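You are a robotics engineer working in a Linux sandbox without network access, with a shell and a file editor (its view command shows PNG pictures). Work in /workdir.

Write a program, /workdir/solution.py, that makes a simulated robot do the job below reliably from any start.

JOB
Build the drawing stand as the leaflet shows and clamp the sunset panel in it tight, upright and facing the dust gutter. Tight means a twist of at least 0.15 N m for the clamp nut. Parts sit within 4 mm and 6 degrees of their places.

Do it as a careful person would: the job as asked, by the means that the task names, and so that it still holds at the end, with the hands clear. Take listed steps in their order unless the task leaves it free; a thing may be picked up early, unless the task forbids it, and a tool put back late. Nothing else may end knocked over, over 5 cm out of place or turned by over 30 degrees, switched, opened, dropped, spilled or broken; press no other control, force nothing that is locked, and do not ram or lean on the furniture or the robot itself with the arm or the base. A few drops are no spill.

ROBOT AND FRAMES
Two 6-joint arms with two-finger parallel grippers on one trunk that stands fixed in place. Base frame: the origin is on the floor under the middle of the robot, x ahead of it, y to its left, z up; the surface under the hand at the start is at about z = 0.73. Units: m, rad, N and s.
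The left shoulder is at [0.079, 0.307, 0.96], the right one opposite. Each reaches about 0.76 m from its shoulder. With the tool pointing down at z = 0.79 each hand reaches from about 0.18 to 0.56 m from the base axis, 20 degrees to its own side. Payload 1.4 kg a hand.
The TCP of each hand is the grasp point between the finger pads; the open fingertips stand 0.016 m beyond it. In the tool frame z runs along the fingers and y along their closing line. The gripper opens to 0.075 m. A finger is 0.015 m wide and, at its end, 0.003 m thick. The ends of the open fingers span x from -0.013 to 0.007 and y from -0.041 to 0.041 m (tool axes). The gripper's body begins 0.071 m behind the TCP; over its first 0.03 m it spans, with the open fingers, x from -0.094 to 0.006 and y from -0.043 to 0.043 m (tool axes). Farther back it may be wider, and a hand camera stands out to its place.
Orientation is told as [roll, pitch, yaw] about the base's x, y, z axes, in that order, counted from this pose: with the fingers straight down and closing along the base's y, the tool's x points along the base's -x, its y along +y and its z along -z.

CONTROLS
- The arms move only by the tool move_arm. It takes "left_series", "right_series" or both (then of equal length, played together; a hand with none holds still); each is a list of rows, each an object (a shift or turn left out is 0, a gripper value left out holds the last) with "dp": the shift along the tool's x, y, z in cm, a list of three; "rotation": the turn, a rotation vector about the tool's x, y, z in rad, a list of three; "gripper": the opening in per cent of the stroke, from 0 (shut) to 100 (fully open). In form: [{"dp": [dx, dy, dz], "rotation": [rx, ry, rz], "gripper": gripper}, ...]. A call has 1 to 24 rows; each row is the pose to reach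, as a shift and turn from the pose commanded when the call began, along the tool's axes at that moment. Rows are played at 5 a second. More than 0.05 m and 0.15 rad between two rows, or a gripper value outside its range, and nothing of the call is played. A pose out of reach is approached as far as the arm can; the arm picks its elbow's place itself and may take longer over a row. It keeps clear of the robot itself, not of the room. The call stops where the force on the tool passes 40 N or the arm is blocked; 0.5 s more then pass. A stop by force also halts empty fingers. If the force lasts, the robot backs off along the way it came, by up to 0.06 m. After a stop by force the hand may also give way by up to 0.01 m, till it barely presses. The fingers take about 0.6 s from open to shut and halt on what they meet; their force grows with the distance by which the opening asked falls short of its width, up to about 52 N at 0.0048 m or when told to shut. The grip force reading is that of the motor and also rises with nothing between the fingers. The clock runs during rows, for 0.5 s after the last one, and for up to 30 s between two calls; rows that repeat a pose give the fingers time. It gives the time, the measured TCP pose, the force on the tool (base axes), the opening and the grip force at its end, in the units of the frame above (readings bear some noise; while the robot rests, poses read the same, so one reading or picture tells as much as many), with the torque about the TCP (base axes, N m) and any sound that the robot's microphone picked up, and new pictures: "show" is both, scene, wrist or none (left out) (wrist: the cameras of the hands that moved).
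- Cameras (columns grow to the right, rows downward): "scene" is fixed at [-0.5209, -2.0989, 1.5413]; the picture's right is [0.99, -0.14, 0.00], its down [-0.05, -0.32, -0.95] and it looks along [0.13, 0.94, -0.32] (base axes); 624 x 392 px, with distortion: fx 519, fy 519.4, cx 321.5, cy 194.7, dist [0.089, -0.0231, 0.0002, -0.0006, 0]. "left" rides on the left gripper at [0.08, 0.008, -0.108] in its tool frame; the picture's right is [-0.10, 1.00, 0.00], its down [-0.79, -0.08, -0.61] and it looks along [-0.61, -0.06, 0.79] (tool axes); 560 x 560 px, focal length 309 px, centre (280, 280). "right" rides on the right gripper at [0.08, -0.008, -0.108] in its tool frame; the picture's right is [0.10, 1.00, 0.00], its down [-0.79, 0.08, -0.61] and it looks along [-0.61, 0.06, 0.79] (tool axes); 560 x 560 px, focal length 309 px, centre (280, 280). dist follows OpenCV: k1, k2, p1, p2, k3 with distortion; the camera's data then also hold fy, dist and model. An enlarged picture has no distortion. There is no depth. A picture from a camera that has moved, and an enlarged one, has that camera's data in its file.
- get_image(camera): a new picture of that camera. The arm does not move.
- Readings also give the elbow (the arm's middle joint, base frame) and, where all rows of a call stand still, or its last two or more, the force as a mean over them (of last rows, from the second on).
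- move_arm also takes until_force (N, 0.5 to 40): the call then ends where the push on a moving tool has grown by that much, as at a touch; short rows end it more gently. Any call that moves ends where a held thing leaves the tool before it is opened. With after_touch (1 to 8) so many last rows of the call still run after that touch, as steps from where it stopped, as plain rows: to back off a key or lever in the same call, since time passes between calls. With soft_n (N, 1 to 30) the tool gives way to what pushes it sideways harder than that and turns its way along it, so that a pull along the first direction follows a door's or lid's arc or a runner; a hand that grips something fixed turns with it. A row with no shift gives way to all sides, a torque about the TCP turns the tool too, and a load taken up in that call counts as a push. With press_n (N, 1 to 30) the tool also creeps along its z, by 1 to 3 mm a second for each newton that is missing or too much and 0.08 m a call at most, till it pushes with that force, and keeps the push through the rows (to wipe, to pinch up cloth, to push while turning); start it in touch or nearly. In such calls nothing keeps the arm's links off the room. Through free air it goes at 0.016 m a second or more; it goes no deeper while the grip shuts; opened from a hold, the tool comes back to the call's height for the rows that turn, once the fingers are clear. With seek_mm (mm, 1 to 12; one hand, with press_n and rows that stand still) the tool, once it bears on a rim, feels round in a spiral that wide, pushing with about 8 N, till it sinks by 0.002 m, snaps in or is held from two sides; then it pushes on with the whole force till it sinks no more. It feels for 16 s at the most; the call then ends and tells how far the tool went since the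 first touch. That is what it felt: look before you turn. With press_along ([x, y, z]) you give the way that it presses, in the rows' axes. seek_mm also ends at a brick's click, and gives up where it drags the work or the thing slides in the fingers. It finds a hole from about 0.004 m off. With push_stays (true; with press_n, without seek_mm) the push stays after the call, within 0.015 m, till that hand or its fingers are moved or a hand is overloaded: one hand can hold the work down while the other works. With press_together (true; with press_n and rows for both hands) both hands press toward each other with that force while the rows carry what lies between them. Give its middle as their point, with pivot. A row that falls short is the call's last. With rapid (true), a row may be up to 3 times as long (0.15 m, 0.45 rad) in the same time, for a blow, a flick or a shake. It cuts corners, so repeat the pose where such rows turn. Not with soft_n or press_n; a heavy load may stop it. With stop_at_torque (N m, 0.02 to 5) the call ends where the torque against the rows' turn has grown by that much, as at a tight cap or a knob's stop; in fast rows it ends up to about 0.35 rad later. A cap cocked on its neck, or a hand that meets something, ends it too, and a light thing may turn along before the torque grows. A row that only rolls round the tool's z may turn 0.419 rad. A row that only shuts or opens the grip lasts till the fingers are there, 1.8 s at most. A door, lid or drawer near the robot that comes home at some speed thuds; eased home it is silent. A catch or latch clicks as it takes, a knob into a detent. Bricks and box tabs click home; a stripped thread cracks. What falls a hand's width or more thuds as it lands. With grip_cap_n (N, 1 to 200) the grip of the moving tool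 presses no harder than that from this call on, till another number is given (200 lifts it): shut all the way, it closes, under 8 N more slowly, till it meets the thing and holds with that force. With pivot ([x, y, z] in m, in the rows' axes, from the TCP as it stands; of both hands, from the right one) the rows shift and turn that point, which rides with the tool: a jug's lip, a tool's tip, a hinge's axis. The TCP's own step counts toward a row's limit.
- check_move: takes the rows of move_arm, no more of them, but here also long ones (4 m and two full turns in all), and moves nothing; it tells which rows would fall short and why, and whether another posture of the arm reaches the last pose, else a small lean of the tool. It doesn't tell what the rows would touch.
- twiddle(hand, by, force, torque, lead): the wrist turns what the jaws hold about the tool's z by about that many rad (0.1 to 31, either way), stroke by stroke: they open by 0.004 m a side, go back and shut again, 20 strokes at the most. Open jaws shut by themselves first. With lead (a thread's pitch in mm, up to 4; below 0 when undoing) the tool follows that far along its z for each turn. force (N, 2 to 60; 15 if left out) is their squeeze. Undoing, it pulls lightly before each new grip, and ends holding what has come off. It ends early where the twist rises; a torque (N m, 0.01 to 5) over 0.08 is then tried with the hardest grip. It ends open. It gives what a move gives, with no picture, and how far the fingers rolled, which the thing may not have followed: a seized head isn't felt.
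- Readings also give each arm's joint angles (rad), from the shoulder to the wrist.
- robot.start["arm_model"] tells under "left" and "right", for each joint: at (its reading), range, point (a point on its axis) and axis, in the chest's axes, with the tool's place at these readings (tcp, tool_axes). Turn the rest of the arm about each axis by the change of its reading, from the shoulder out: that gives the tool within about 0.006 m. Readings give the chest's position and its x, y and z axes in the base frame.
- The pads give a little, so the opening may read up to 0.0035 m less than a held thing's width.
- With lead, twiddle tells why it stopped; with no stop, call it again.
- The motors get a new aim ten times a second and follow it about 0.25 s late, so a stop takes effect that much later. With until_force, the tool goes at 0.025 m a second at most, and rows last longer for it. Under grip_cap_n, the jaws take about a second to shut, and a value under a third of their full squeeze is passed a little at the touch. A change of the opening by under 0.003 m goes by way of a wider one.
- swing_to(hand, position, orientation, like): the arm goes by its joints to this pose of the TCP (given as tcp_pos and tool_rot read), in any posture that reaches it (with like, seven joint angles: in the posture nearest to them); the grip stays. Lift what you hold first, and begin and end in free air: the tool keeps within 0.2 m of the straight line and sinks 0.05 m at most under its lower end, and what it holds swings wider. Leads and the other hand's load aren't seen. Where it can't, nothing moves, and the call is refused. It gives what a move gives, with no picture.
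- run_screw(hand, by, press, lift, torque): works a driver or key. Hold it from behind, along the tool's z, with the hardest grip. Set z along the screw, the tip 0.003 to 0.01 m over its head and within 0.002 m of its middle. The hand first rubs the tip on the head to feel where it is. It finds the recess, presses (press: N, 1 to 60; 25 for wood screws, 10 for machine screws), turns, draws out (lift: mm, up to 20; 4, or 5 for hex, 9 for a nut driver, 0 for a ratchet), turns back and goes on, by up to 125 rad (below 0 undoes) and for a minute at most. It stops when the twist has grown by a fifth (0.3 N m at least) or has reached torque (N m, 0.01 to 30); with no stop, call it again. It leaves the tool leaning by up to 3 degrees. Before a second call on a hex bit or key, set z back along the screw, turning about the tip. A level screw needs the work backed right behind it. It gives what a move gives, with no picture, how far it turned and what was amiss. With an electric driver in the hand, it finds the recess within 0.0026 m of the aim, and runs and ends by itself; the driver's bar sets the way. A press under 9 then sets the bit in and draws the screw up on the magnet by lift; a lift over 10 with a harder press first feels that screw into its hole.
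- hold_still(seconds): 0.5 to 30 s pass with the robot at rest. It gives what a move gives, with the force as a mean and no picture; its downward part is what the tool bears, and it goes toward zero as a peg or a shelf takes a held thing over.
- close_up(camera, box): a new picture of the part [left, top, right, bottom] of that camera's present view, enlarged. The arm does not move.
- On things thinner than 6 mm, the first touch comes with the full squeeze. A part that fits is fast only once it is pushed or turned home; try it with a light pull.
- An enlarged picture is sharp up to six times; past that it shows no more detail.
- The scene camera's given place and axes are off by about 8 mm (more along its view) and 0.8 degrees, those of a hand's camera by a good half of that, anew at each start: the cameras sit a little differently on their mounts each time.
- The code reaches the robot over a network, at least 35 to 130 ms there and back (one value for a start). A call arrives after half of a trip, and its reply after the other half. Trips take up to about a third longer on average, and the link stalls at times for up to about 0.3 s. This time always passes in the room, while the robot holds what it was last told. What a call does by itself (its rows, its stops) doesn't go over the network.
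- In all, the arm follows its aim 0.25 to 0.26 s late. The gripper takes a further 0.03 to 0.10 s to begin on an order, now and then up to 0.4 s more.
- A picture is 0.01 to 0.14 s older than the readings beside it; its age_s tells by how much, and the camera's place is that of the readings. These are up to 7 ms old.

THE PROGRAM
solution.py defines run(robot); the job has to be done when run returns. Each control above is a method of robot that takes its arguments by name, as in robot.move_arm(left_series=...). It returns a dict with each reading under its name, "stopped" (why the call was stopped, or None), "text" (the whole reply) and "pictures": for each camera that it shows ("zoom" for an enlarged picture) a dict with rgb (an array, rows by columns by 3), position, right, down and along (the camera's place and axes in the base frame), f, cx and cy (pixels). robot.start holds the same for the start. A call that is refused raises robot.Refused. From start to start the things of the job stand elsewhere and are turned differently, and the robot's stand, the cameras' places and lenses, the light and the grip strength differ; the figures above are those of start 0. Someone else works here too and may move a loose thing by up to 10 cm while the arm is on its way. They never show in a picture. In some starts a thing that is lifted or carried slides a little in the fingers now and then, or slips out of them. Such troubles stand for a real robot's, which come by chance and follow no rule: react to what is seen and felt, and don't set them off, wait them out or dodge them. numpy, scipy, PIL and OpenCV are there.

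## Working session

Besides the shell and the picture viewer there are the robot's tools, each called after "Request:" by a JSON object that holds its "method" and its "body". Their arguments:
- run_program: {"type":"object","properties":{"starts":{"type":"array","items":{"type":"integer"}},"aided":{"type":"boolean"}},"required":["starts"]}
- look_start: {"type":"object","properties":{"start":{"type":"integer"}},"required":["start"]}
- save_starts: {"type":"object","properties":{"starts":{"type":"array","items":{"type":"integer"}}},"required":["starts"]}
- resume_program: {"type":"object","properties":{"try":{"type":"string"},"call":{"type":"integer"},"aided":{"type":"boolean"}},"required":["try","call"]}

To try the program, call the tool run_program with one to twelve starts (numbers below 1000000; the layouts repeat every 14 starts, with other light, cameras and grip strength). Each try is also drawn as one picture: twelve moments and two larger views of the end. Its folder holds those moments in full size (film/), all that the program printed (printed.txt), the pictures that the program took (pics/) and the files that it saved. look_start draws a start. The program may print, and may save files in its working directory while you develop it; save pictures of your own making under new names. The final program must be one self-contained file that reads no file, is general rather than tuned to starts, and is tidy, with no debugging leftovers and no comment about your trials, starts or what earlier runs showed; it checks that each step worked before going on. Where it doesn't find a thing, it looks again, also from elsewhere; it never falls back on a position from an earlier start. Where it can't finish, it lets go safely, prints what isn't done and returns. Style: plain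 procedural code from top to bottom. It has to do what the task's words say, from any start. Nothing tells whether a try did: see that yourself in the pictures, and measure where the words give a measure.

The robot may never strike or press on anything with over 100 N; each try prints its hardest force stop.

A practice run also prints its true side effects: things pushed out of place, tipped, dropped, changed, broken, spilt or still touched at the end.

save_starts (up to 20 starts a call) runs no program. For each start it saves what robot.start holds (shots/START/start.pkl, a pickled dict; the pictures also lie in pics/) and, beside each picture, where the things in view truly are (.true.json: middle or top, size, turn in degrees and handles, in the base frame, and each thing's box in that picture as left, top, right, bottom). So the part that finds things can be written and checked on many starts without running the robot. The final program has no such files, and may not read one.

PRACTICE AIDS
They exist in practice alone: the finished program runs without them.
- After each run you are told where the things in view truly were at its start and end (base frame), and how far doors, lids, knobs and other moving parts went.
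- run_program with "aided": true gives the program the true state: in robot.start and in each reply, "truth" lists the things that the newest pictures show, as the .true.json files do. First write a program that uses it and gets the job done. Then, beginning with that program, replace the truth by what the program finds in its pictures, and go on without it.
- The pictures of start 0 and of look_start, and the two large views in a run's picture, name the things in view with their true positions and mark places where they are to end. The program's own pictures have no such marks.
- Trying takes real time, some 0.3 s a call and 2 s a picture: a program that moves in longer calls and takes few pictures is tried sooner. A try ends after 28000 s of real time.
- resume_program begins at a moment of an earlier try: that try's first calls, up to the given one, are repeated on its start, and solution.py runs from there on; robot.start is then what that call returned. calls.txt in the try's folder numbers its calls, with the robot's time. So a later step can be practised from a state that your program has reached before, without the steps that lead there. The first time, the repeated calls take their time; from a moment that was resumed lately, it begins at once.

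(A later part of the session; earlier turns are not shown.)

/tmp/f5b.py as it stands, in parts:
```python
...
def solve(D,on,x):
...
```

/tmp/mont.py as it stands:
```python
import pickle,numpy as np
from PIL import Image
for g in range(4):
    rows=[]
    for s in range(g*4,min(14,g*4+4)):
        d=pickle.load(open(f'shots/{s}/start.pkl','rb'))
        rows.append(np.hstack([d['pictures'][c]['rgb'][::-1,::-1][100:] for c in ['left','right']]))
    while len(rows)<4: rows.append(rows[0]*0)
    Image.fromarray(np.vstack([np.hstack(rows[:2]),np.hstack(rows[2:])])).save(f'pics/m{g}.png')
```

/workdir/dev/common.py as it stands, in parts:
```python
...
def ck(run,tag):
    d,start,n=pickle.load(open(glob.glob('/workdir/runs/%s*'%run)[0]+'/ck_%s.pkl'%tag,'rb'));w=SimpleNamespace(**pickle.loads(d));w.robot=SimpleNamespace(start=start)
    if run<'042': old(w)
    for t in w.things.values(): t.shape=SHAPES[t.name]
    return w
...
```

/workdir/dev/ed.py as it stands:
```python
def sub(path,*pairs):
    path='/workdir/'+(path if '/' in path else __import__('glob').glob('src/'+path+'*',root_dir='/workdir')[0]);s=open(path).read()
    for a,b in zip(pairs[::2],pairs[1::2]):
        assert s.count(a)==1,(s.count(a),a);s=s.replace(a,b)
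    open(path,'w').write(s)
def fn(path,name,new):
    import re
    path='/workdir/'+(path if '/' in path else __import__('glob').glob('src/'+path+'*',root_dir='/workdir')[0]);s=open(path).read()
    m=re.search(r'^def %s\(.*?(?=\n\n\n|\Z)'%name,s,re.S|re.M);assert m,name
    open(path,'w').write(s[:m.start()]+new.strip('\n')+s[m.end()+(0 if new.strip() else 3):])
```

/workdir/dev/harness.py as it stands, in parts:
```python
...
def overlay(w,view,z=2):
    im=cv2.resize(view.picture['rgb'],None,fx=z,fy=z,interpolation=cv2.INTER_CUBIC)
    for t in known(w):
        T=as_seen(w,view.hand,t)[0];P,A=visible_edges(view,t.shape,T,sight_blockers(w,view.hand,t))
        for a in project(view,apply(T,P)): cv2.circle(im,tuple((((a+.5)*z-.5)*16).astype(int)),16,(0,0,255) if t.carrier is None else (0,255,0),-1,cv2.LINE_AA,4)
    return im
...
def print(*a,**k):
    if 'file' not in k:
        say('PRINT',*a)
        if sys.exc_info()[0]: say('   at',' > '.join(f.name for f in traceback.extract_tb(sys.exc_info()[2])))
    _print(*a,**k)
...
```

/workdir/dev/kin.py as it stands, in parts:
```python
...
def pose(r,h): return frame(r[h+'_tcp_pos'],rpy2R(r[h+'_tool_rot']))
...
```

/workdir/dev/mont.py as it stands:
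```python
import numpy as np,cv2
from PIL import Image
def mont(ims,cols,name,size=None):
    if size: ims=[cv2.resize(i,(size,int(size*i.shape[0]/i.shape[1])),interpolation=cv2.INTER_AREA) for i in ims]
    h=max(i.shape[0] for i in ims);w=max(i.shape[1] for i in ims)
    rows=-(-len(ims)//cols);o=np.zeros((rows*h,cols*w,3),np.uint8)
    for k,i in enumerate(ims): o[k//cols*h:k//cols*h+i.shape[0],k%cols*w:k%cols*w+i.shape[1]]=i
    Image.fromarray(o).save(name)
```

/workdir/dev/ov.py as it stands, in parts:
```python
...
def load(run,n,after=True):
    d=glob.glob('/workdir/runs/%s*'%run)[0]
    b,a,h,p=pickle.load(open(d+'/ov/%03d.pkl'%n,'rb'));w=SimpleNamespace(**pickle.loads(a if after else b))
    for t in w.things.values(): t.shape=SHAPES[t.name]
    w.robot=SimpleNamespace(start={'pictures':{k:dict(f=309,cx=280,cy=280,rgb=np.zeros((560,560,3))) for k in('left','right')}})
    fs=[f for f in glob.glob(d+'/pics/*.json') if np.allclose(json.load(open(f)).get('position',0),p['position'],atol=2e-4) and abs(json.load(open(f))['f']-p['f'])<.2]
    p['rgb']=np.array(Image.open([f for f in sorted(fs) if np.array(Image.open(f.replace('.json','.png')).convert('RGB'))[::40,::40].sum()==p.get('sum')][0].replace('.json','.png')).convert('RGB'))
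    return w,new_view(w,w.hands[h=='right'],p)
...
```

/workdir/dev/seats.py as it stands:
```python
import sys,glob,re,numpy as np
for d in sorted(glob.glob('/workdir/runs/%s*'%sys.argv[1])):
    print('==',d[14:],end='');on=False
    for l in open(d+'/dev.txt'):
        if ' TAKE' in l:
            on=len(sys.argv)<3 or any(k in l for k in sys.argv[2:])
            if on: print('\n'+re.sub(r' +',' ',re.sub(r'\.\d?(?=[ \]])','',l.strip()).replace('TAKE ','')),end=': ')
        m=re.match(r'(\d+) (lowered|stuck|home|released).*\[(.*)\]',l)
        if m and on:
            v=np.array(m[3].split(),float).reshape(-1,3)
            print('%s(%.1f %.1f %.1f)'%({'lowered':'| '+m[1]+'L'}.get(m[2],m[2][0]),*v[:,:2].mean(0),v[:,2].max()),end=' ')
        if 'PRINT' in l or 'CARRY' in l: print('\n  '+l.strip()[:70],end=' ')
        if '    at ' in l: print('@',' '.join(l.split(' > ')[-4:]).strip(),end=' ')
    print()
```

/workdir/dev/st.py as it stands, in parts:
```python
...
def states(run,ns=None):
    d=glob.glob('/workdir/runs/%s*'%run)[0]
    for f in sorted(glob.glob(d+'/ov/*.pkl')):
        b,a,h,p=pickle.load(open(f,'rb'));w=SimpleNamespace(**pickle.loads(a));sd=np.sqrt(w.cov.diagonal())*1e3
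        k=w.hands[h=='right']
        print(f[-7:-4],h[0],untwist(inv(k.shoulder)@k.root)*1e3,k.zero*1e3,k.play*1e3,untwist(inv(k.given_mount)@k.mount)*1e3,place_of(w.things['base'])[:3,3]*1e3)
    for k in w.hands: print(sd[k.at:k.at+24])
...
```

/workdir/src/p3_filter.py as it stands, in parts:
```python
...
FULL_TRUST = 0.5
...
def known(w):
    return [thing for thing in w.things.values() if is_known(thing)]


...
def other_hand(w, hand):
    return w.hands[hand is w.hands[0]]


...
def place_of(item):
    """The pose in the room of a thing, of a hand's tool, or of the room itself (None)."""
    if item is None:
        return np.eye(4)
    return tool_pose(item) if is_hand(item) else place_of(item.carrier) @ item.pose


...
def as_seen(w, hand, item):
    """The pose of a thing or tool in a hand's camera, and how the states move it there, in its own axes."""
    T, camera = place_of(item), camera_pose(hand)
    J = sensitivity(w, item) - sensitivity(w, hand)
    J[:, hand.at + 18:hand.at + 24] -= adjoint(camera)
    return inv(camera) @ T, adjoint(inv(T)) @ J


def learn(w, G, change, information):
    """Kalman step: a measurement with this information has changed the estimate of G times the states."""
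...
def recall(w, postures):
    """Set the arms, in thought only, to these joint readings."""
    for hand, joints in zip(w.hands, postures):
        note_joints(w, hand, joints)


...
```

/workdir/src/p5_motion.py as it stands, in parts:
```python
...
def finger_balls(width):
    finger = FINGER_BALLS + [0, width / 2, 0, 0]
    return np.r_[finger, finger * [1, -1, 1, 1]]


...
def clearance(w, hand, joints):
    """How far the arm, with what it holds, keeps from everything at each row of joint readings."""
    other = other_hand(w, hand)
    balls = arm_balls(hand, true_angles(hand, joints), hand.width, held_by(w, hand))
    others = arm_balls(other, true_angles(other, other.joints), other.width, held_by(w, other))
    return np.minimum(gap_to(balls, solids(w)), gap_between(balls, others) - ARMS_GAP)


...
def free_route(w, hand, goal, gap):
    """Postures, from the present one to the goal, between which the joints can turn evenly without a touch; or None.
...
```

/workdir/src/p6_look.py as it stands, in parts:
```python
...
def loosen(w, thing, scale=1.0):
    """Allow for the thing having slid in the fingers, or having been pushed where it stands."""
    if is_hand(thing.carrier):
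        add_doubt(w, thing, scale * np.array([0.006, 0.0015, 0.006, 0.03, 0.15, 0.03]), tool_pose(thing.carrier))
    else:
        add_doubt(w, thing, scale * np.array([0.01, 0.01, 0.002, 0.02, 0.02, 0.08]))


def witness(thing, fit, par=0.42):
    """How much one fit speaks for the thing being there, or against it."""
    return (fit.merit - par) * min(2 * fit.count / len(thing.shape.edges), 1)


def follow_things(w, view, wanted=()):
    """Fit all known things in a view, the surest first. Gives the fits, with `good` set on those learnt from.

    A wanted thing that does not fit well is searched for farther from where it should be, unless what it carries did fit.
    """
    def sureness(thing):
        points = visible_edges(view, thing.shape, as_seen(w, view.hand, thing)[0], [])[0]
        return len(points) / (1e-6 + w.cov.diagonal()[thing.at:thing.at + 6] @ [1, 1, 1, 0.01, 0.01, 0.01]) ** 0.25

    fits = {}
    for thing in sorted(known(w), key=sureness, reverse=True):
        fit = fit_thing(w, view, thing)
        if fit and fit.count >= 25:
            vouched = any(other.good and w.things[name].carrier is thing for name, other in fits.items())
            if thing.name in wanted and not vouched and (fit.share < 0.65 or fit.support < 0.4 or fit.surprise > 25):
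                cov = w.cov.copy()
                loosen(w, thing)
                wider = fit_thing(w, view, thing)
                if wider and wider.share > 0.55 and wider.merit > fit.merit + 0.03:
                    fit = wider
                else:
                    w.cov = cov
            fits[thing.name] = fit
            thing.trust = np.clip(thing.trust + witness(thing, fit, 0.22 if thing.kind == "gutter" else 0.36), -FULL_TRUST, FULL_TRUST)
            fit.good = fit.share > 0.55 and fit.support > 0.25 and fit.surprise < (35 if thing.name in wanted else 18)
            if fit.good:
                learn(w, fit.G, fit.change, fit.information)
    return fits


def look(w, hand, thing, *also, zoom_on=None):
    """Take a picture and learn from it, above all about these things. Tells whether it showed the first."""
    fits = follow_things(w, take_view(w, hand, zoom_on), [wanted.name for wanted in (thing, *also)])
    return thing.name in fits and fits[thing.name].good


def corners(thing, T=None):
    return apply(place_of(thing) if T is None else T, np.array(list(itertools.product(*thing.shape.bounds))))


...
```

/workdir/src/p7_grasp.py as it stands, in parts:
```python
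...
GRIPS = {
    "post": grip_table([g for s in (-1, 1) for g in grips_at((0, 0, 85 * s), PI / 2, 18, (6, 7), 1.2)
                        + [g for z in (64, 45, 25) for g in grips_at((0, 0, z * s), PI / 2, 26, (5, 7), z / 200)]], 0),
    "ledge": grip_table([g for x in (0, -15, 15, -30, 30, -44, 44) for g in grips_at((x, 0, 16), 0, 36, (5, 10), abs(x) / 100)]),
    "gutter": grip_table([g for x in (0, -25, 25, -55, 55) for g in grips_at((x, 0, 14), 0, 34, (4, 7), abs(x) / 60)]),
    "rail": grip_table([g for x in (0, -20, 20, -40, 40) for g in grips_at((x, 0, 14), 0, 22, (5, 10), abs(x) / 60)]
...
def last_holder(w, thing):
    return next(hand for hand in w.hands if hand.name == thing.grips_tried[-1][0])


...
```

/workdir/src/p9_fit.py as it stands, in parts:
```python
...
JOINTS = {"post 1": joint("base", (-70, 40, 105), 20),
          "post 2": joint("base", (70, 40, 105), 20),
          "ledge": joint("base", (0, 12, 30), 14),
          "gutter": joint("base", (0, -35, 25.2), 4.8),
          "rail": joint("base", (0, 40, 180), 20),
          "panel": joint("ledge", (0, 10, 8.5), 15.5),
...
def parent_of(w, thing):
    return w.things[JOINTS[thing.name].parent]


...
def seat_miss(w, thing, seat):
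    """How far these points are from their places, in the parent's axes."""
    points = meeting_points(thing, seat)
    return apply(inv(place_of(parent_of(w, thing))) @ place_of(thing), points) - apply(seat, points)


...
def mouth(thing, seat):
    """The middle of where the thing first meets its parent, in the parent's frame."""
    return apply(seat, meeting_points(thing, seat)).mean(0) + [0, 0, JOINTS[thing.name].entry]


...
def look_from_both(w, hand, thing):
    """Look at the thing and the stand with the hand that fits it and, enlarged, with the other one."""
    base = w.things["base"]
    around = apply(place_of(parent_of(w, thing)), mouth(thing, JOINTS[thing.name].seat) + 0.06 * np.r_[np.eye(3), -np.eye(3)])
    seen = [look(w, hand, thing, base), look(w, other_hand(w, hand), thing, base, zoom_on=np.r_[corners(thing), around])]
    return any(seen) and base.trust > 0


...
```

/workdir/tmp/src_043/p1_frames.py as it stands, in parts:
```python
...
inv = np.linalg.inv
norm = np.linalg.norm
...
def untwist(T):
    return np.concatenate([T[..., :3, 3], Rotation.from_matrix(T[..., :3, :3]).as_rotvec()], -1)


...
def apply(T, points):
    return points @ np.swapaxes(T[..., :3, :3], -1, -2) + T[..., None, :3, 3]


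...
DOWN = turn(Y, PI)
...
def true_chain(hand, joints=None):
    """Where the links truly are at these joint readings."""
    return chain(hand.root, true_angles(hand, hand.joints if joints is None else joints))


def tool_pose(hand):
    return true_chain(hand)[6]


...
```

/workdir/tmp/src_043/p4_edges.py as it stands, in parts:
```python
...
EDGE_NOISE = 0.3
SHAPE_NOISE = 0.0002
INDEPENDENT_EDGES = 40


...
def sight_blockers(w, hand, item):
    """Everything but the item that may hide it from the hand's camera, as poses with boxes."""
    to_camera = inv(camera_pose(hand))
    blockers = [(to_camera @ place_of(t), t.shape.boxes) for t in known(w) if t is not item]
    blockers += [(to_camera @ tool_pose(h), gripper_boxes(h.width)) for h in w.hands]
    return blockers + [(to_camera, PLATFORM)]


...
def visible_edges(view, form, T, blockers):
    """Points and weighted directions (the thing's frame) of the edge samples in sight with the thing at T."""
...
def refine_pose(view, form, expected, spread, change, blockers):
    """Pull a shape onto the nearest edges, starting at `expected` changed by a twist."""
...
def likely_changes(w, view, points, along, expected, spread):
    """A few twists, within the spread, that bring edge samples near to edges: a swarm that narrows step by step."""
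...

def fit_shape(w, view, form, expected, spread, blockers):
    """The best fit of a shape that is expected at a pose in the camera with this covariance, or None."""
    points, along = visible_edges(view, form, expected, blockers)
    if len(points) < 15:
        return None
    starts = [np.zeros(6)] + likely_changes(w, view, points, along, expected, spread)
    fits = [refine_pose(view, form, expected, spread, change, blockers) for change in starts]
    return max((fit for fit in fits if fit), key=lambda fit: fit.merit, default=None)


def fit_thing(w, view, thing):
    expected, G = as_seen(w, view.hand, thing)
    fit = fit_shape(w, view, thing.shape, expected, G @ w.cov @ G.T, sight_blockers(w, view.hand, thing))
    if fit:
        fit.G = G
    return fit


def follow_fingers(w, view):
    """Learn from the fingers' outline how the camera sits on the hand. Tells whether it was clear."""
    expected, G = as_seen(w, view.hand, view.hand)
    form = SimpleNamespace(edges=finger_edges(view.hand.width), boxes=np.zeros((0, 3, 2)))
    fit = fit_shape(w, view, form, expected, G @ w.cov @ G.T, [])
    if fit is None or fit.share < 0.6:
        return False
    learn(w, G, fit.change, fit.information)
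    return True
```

View /workdir/tmp/b.png

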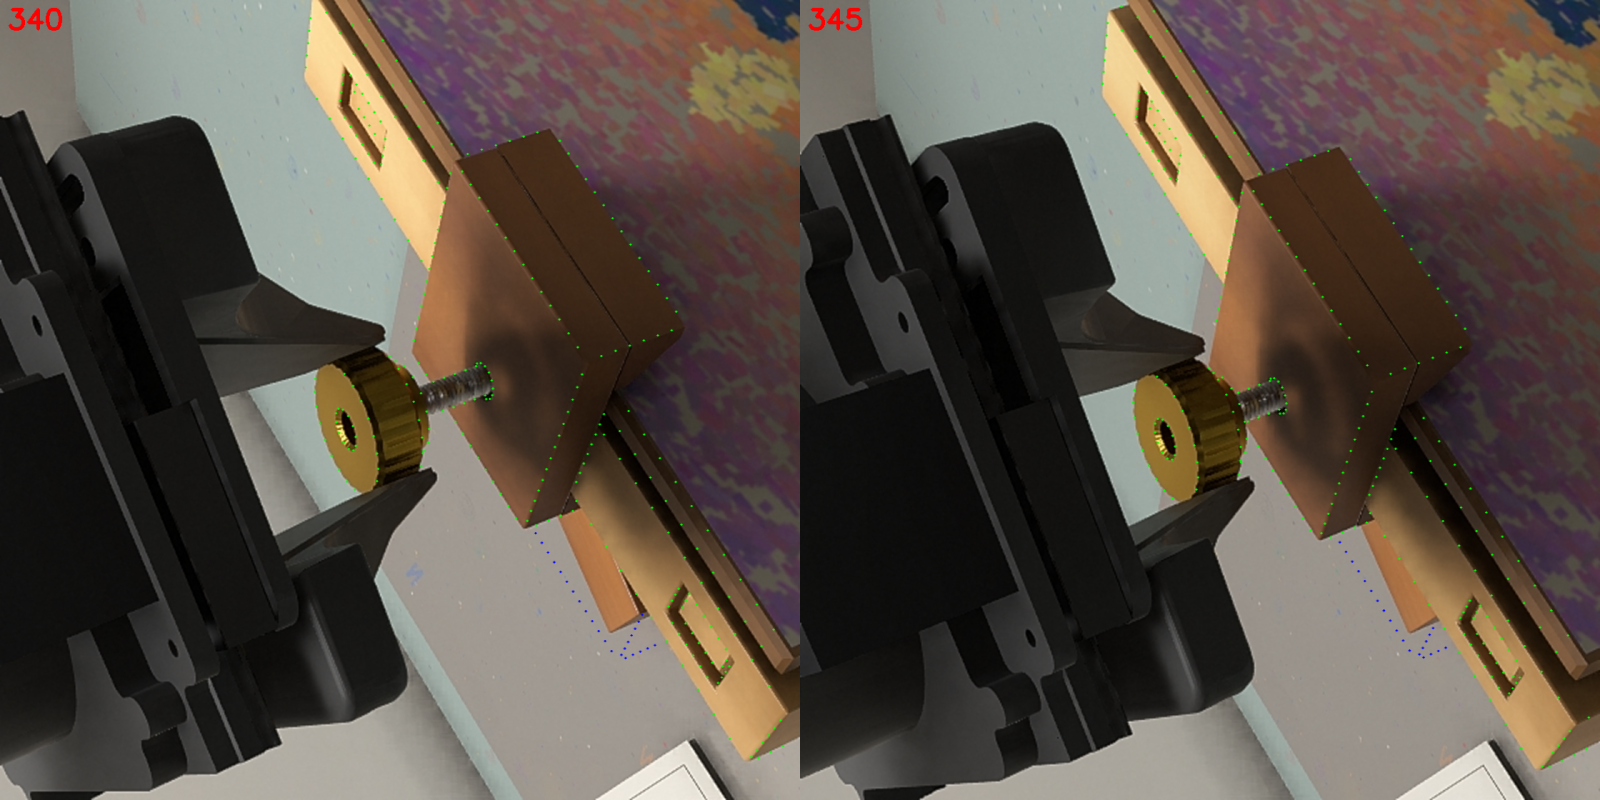

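```bash
cd /workdir/dev; python seats.py 047_start40 nut | cut -c1-900; OMP_NUM_THREADS=1 python - <<'E'
from ov import *
ims=[]
for run,n,box in(('047_start40',340,(205,210,365,370)),('047_start40',345,(220,220,380,380)),('047_start40',339,(200,230,360,390)),('047_start48',287,(0,0,560,560)),('047_start48',291,(0,0,560,560)),('047_start48',324,(0,0,560,560))):
    w,v=load(run,n);z=4 if box[0] else 1;im=overlay(w,v,z)
    s=v.size/560
    x0,y0,x1,y1=[int(z*s*b) for b in box]
    ims.append((255*(im[y0:y1,x0:x1]/255)**.7).astype(np.uint8))
    if box[0]: t=w.things['nut'];print(n,untwist(inv(place_of(w.things['rail'])@t.seat)@place_of(t))*1e3,untwist(w.things['rail'].pose)*1e3)
mont(ims,3,'/workdir/tmp/a.png',620)
E
```

```text
== 047_start40
  26 CARRY [436.4 -38.5 740.3] [350.1  40.  735.5] cost 3.3 
  43 CARRY [350.8  42.9 737.6] [ 325. -100.  730.] cost 1.5 
318 nut right [ 0 1 18 -91 158 1044] skew 0.00 cost 0 True: | 341L(0.2 1.6 6.1) h(0.2 1.6 6.3) h(-0.8 1.1 6.7) h(-4.7 2.3 9.4) | 362L(1.6 1.7 7.3) h(1.2 2.6 6.5) h(-2.5 4.7 9.4) | 385L(1.5 0.3 8.3) s(0.4 -3.3 9.3) | 405L(-0.8 4.5 9.4) s(0.4 2.8 9.5) | 420L(-0.7 1.2 6.8) h(-0.5 3.0 6.6) h(-2.8 1.2 9.5) | 439L(2.5 -0.2 8.2) s(2.8 1.8 8.4) | 449L(-0.5 2.5 9.3) s(-0.5 3.0 9.6) 
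  453 PRINT Trouble: the nut does not go into its seat @ next_move add_part fit_part put_into_seat 
487 nut right [ -0 -1 18 182 105 -2088] skew 0.00 cost 0 True: | 509L(0.3 -0.8 4.6) h(0.2 -0.0 -0.3) r(1.4 3.9 -1.3) 
  674 PRINT The stand is built and the panel is clamped; the nut took 0. 
340 [-0.41 -0.42 11.66  3.16 -4.12 -2.39] [ -1.66  39.56 180.19  -0.23  -1.91  -0.4 ]
345 [ -0.2   -1.57   6.23 -38.17   6.27   2.97] [ -1.28  43.12 180.1  -11.69  -1.3   -0.43]
339 [  3.24   5.42  12.27 -51.    26.86  -1.37] [ -1.65  39.57 180.2   -0.16  -1.83  -0.37]
```

View /workdir/tmp/a.png

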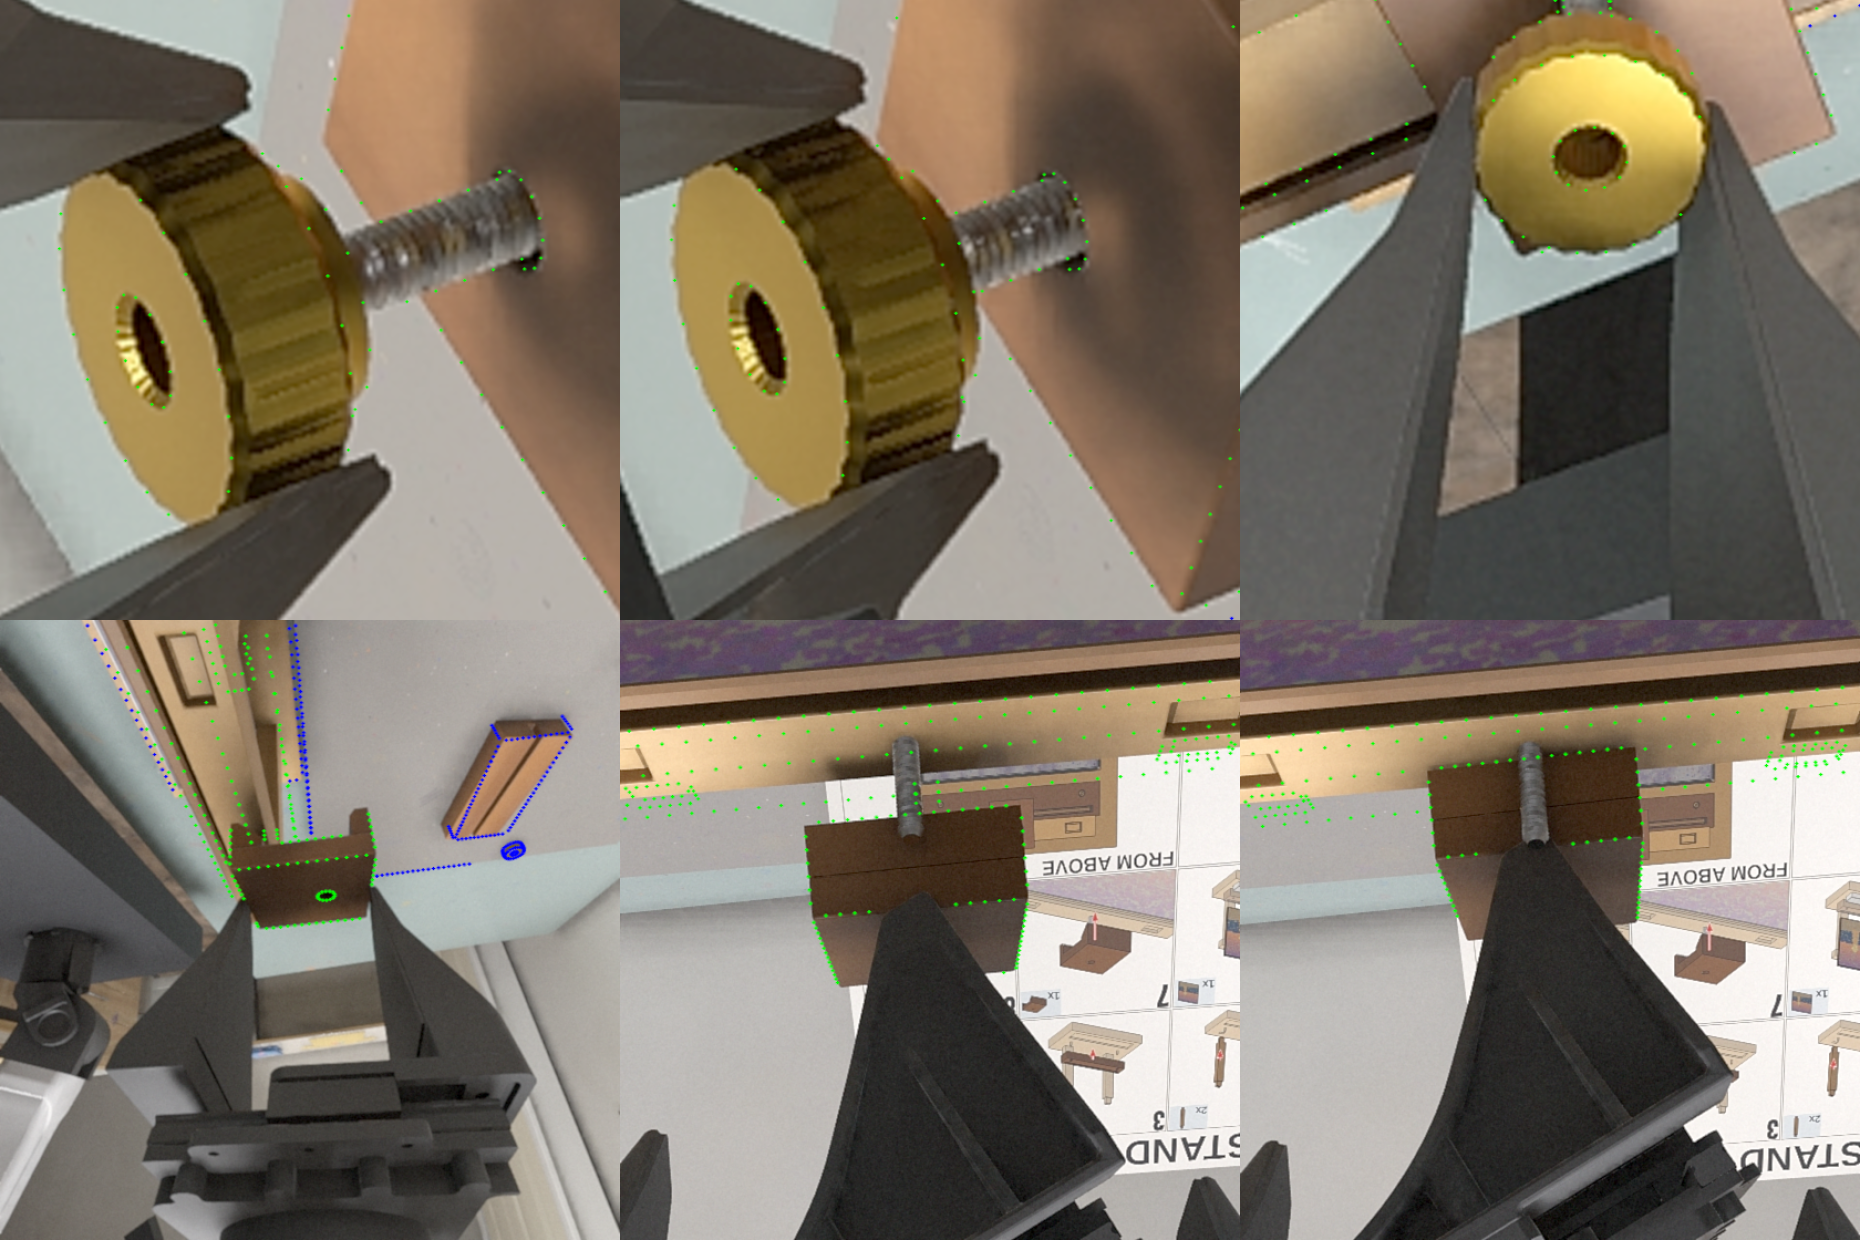

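```bash
cd /workdir/dev; OMP_NUM_THREADS=1 python - <<'E'
from common import *
np.set_printoptions(precision=1)
for run,tag in(('047_start48',275),('047_start40',285),('047_start41',395),('047_start42',318)):
    w=ck(run,str(tag));t=w.things['panel'];h=last_holder(w,t)
    print(run,'clear',clearance(w,h,h.joints)*1e3,'tool in panel',untwist(inv(place_of(t))@tool_pose(h)@DOWN)*1e3)
    fb=apply(inv(place_of(t))@tool_pose(h),finger_balls(h.width)[:,:3]);print(' min |x| of fingers',abs(fb[fb[:,2]<.163,0]).min()*1e3)
    r=free_route(w,h,np.array([0.35 * h.side, -0.35, 0.2, 1.25, 0, 0]),.015)
    for q in r: print('  ',untwist(inv(place_of(t))@true_chain(h,q)[6]@DOWN)*1e3)
E
```

```text
047_start48 clear 0.034074974997688745 tool in panel [ 93.1   0.5 106.5  -1.4 615.3   1.2]
 min |x| of fingers 80.21347124990463
   [ 93.1   0.5 106.5  -1.4 615.3   1.2]
   [137.2   2.  109.3 211.  526.5 427.6]
   [ 269.6  -20.5  300.9  309.1 -382.9 1297.3]
047_start40 clear 0.19745951798055003 tool in panel [ 102.3   -0.2   95.5   -8.9 1004.6   -2. ]
 min |x| of fingers 87.1440228498036
   [ 102.3   -0.2   95.5   -8.9 1004.6   -2. ]
   [ 276.3  -66.2  294.8  296.6 -336.9 1144.9]
047_start41 clear 93.32797682723286 tool in panel [-478.3  -59.7  299.5  412.2 -283.2 1847.1]Traceback (most recent call last):
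  File "<stdin>", line 6, in <module>
    return umr_minimum(a, axis, None, out, keepdims, initial, where)
ValueError: zero-size array to reduction operation minimum which has no identity
```

```bash
cd /workdir/dev; cat > t_seq.py <<'E'
# t_seq.py RUN name n1 n2 ...: replay looks in sequence with the present code
from ov import *
np.set_printoptions(precision=1,suppress=True,linewidth=250)
run,name=sys.argv[1:3];ns=[int(n) for n in sys.argv[3:]]
w,_=load(run,ns[0],False);t=w.things[name]
for n in ns:
    w2,v=load(run,n,False);recall(w,[h.joints for h in w2.hands])
    for a,b in zip(w.hands,w2.hands): a.width=b.width
    v.hand=w.hands[v.hand.name=='right']
    if v.hand is t.carrier: loosen(w,t,.04)
    fits=follow_things(w,v,[name,'base']+([JOINTS[name].parent] if 'allow_for_nudges' in globals() and 'widen' in globals() else []))
    print(n,v.hand.name[0],seat_miss(w,t,t.seat).mean(0)*1e3,'inhand',untwist(t.pose@GRIPS[t.kind].tools[t.grips_tried[-1][1]])*1e3,*['%s%s %d/%.0f'%('' if f.good else '!',k,100*f.share,f.surprise) for k,f in fits.items() if k in(name,'base',JOINTS[name].parent)])
E
OMP_NUM_THREADS=1 python t_seq.py 047_start40 nut 328 330 333 334 336 337 339 340; grep -n "learn(" ../src/*
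```

```text
328 r [ 305.2  190.6 -169.7] inhand [ 0.1  0.2  2.6  1.  87.1  0.4] base 81/1 nut 87/6
330 r [-0.8  0.8 25.5] inhand [ 0.1  0.3  2.5  4.4 92.8  0.8] base 100/2 rail 93/8 nut 82/0
333 r [-0.6  0.1 18.7] inhand [ 0.1  0.3  2.5  8.  96.6  1.3] base 100/1 rail 93/2 nut 82/0
334 l [-0.3  1.1 20.5] inhand [  1.1   0.1   0.9   8.7 101.3   1.3] rail 98/0 nut 65/10
336 r [ 0.   0.5 10.7] inhand [  1.1   0.1   0.9   8.7 102.1   1.3] base 100/1 rail 95/1 nut 89/0
337 l [3.1 4.9 9.2] inhand [ 7.4  0.6  2.9 13.6 44.8  2.7] rail 95/0 nut 84/1
339 r [-3.4 -5.5 12.3] inhand [  0.2   0.4   2.3  15.4 107.    1.7] base 100/0 rail 95/1 nut 94/1
340 l [ 0.3  0.3 11.7] inhand [ 8.2  0.6  3.7 14.8 41.8  2.2] rail 96/0 nut 86/2
../src/p3_filter.py:86:def learn(w, G, change, information):
../src/p4_edges.py:199:    learn(w, G, fit.change, fit.information)
../src/p6_look.py:58:                learn(w, fit.G, fit.change, fit.information)
../src/p6z_find.py:142:                learn(w, fit.G, fit.change, fit.information)
```

```bash
cd /workdir/dev; python - <<'E'
from ed import *
sub('p3','''def learn(w, G, change, information):
    """Kalman step: a measurement with this information has changed the estimate of G times the states."""
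    gain = w.cov @ G.T
    spread = G @ gain
    step = gain @ np.linalg.solve(spread, change)
    w.cov = w.cov - gain @ np.linalg.solve(np.eye(len(G)) + information @ spread, information) @ gain.T
''','''def learn(w, fit):
    """Kalman step: a fit with its information has changed the estimate of G times the states, which had this spread."""
    gain = w.cov @ fit.G.T
    step = gain @ np.linalg.solve(fit.spread, fit.change)
    w.cov = w.cov - gain @ np.linalg.solve(np.eye(6) + fit.information @ fit.spread, fit.information) @ gain.T
''')
fn('p4','fit_shape','''
def fit_shape(w, view, form, item, blockers):
    """The best fit of the shape of a thing or tool, or None. As its size is a little unsure, so is its distance."""
    expected, G = as_seen(w, view.hand, item)
    points, along = visible_edges(view, form, expected, blockers)
    if len(points) < 15:
        return None
    farther = np.r_[points.mean(0) - inv(expected)[:3, 3], 0, 0, 0] * SIZE_NOISE / norm(np.ptp(form.edges[:, :3], axis=0))
    spread = G @ w.cov @ G.T + np.outer(farther, farther)
    starts = [np.zeros(6)] + likely_changes(w, view, points, along, expected, spread)
    fits = [refine_pose(view, form, expected, spread, change, blockers) for change in starts]
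    best = max((fit for fit in fits if fit), key=lambda fit: fit.merit, default=None)
    if best:
        best.G, best.spread = G, spread
    return best
''')
fn('p4','fit_thing','''
def fit_thing(w, view, thing):
    return fit_shape(w, view, thing.shape, thing, sight_blockers(w, view.hand, thing))
''')
sub('p4','''    expected, G = as_seen(w, view.hand, view.hand)
''','','fit_shape(w, view, form, expected, G @ w.cov @ G.T, [])','fit_shape(w, view, form, view.hand, [])','learn(w, G, fit.change, fit.information)','learn(w, fit)',
'SHAPE_NOISE = 0.0002\n','SHAPE_NOISE = 0.0002\nSIZE_NOISE = 0.0007\n')
sub('p6z','learn(w, fit.G, fit.change, fit.information)','learn(w, fit)')
fn('p6_','follow_things','''
def search_wider(w, view, thing, fit, stand_seen):
    """Look for a thing that fits badly farther from where it should be. Gives the better of the two fits.

    A part of the stand has moved with all of it, unless the stand was clearly seen in its place.
    """
    cov, base = w.cov.copy(), w.things["base"]
    if thing is base and stand_seen:
        return fit
    if thing.sits and stand_seen:
        loosen(w, thing, 0.4)
    else:
        loosen(w, base if thing.sits else thing)
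    wider = fit_thing(w, view, thing)
    if wider and wider.share > 0.55 and wider.merit > fit.merit + 0.03:
        return wider
    w.cov = cov
    return fit


def follow_things(w, view, wanted=()):
    """Fit all known things in a view, the surest first. Gives the fits, with `good` set on those learnt from."""
    def sureness(thing):
        points = visible_edges(view, thing.shape, as_seen(w, view.hand, thing)[0], [])[0]
        return len(points) / (1e-6 + w.cov.diagonal()[thing.at:thing.at + 6] @ [1, 1, 1, 0.01, 0.01, 0.01]) ** 0.25

    fits, stand_seen = {}, False
    for thing in sorted(known(w), key=sureness, reverse=True):
        fit = fit_thing(w, view, thing)
        if fit and fit.count >= 25:
            if thing.name in wanted and (fit.share < 0.65 or fit.support < 0.4 or fit.surprise > 25):
                fit = search_wider(w, view, thing, fit, stand_seen)
            fits[thing.name] = fit
            thing.trust = np.clip(thing.trust + witness(thing, fit, 0.22 if thing.kind == "gutter" else 0.36), -FULL_TRUST, FULL_TRUST)
            fit.good = fit.share > 0.55 and fit.support > 0.25 and fit.surprise < (35 if thing.name in wanted else 18)
            if fit.good:
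                learn(w, fit)
                stand_seen |= (thing.sits or thing.kind == "base") and fit.share > 0.75 and fit.count > 60
    return fits
''')
sub('p9','''    base = w.things["base"]
    around = apply(place_of(parent_of(w, thing)), mouth(thing, JOINTS[thing.name].seat) + 0.06 * np.r_[np.eye(3), -np.eye(3)])
    seen = [look(w, hand, thing, base), look(w, other_hand(w, hand), thing, base, zoom_on=np.r_[corners(thing), around])]
    return any(seen) and base.trust > 0''','''    parent, base = parent_of(w, thing), w.things["base"]
    around = apply(place_of(parent), mouth(thing, JOINTS[thing.name].seat) + 0.06 * np.r_[np.eye(3), -np.eye(3)])
    seen = [look(w, hand, thing, parent, base),
            look(w, other_hand(w, hand), thing, parent, base, zoom_on=np.r_[corners(thing), around])]
    return any(seen) and min(parent.trust, base.trust) > 0''')
E
sed -i "s/'allow_for_nudges' in globals() and 'widen' in globals()/1/" t_seq.py
OMP_NUM_THREADS=1 python t_seq.py 047_start40 nut 328 330 333 334 336 337 339 340 344 345; OMP_NUM_THREADS=1 python t_seq.py 047_start48 clamp 287 290 291 301 302 306 307;  OMP_NUM_THREADS=1 python t_seq.py 047_start40 nut 357 358 360 361
```

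```text
328 r [ 305.9  190.6 -168.9] inhand [ 0.7  0.2  1.8  2.1 86.5  0.5] base 81/1 nut 87/6
330 r [-0.6  1.2 26.4] inhand [ 0.6  0.2  1.8  4.  92.5  0.8] base 100/2 rail 92/6 nut 84/0
333 r [-0.4  0.4 19.4] inhand [ 0.5  0.2  1.9  7.3 96.5  1.2] base 100/1 rail 93/2 nut 82/0
334 l [-0.1  1.3 21.3] inhand [ 1.7  0.1  0.2  9.2 80.   1.4] rail 98/0 nut 71/7
336 r [ 0.3  0.9 11.6] inhand [ 1.8  0.1  0.2  9.7 86.7  1.5] base 100/1 rail 95/0 nut 89/2
337 l [ 0.2  0.8 11.6] inhand [ 1.8  0.1  0.2 10.6 76.4  1.6] rail 97/0 nut 88/3
339 r [-2.9 -4.6 14.6] inhand [ 1.8  0.1  0.2 11.  82.   1.7] base 100/1 rail 92/1 nut 94/2
340 l [-3.  -4.7 14.5] inhand [ 1.8  0.1  0.3 11.6 72.3  1.8] rail 98/0 nut 84/4
344 r [-3.4 -4.   8.7] inhand [ 1.7  0.1  0.3 10.7 76.9  1.7] base 98/0 rail 93/3 nut 92/1
345 l [-3.4 -4.2  9.2] inhand [ 2.   0.1  0.  11.  67.   1.7] rail 97/3 nut 91/9
287 l [ 8.  12.9 32.3] inhand [  6.3   0.1  14.   28.   40.5 -15.3] rail 58/1 !base 46/14 clamp 96/8
290 l [16.   6.5 36.3] inhand [  6.2   0.1  14.2  29.3  40.3 -15.2] rail 65/2 clamp 94/0 base 85/2
291 r [14.4 28.8 41.1] inhand [  6.5   0.1  13.7  32.6  40.  -13.9] !rail 88/45 clamp 98/2
301 l [ 9.4 25.9 32.5] inhand [  6.4   0.1  13.9  32.2  38.1 -14.6] !rail 55/13 clamp 92/0 !base 36/7
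302 r [-1.7 37.9 20.2] inhand [  6.3   0.1  14.1  32.5  37.7 -14.5] clamp 98/1 rail 67/20
306 l [-3.3 60.9 20.2] inhand [  6.2   0.1  14.2  32.4  36.3 -14.6] !rail 40/8 clamp 92/0 base 57/9
307 r [-2.4 31.6 19.2] inhand [  6.2   0.1  14.3  32.6  36.1 -14.7] clamp 100/1 rail 71/11
357 r [0.9 2.5 9.4] inhand [  2.1   0.2   0.1  21.8  48.1 -23.7] base 100/4 rail 95/1 nut 78/2
358 l [1.  2.7 9.4] inhand [  2.3   0.2  -0.1  20.8  48.9 -22.9] rail 94/1 nut 95/3
360 r [-0.9 -2.9 12.9] inhand [  2.2   0.2  -0.1  20.9  53.8 -22.6] base 100/1 rail 95/1 nut 86/2
361 l [-0.9 -2.8 12.9] inhand [  2.3   0.2  -0.1  20.3  52.  -23.8] rail 97/0 nut 91/2
```

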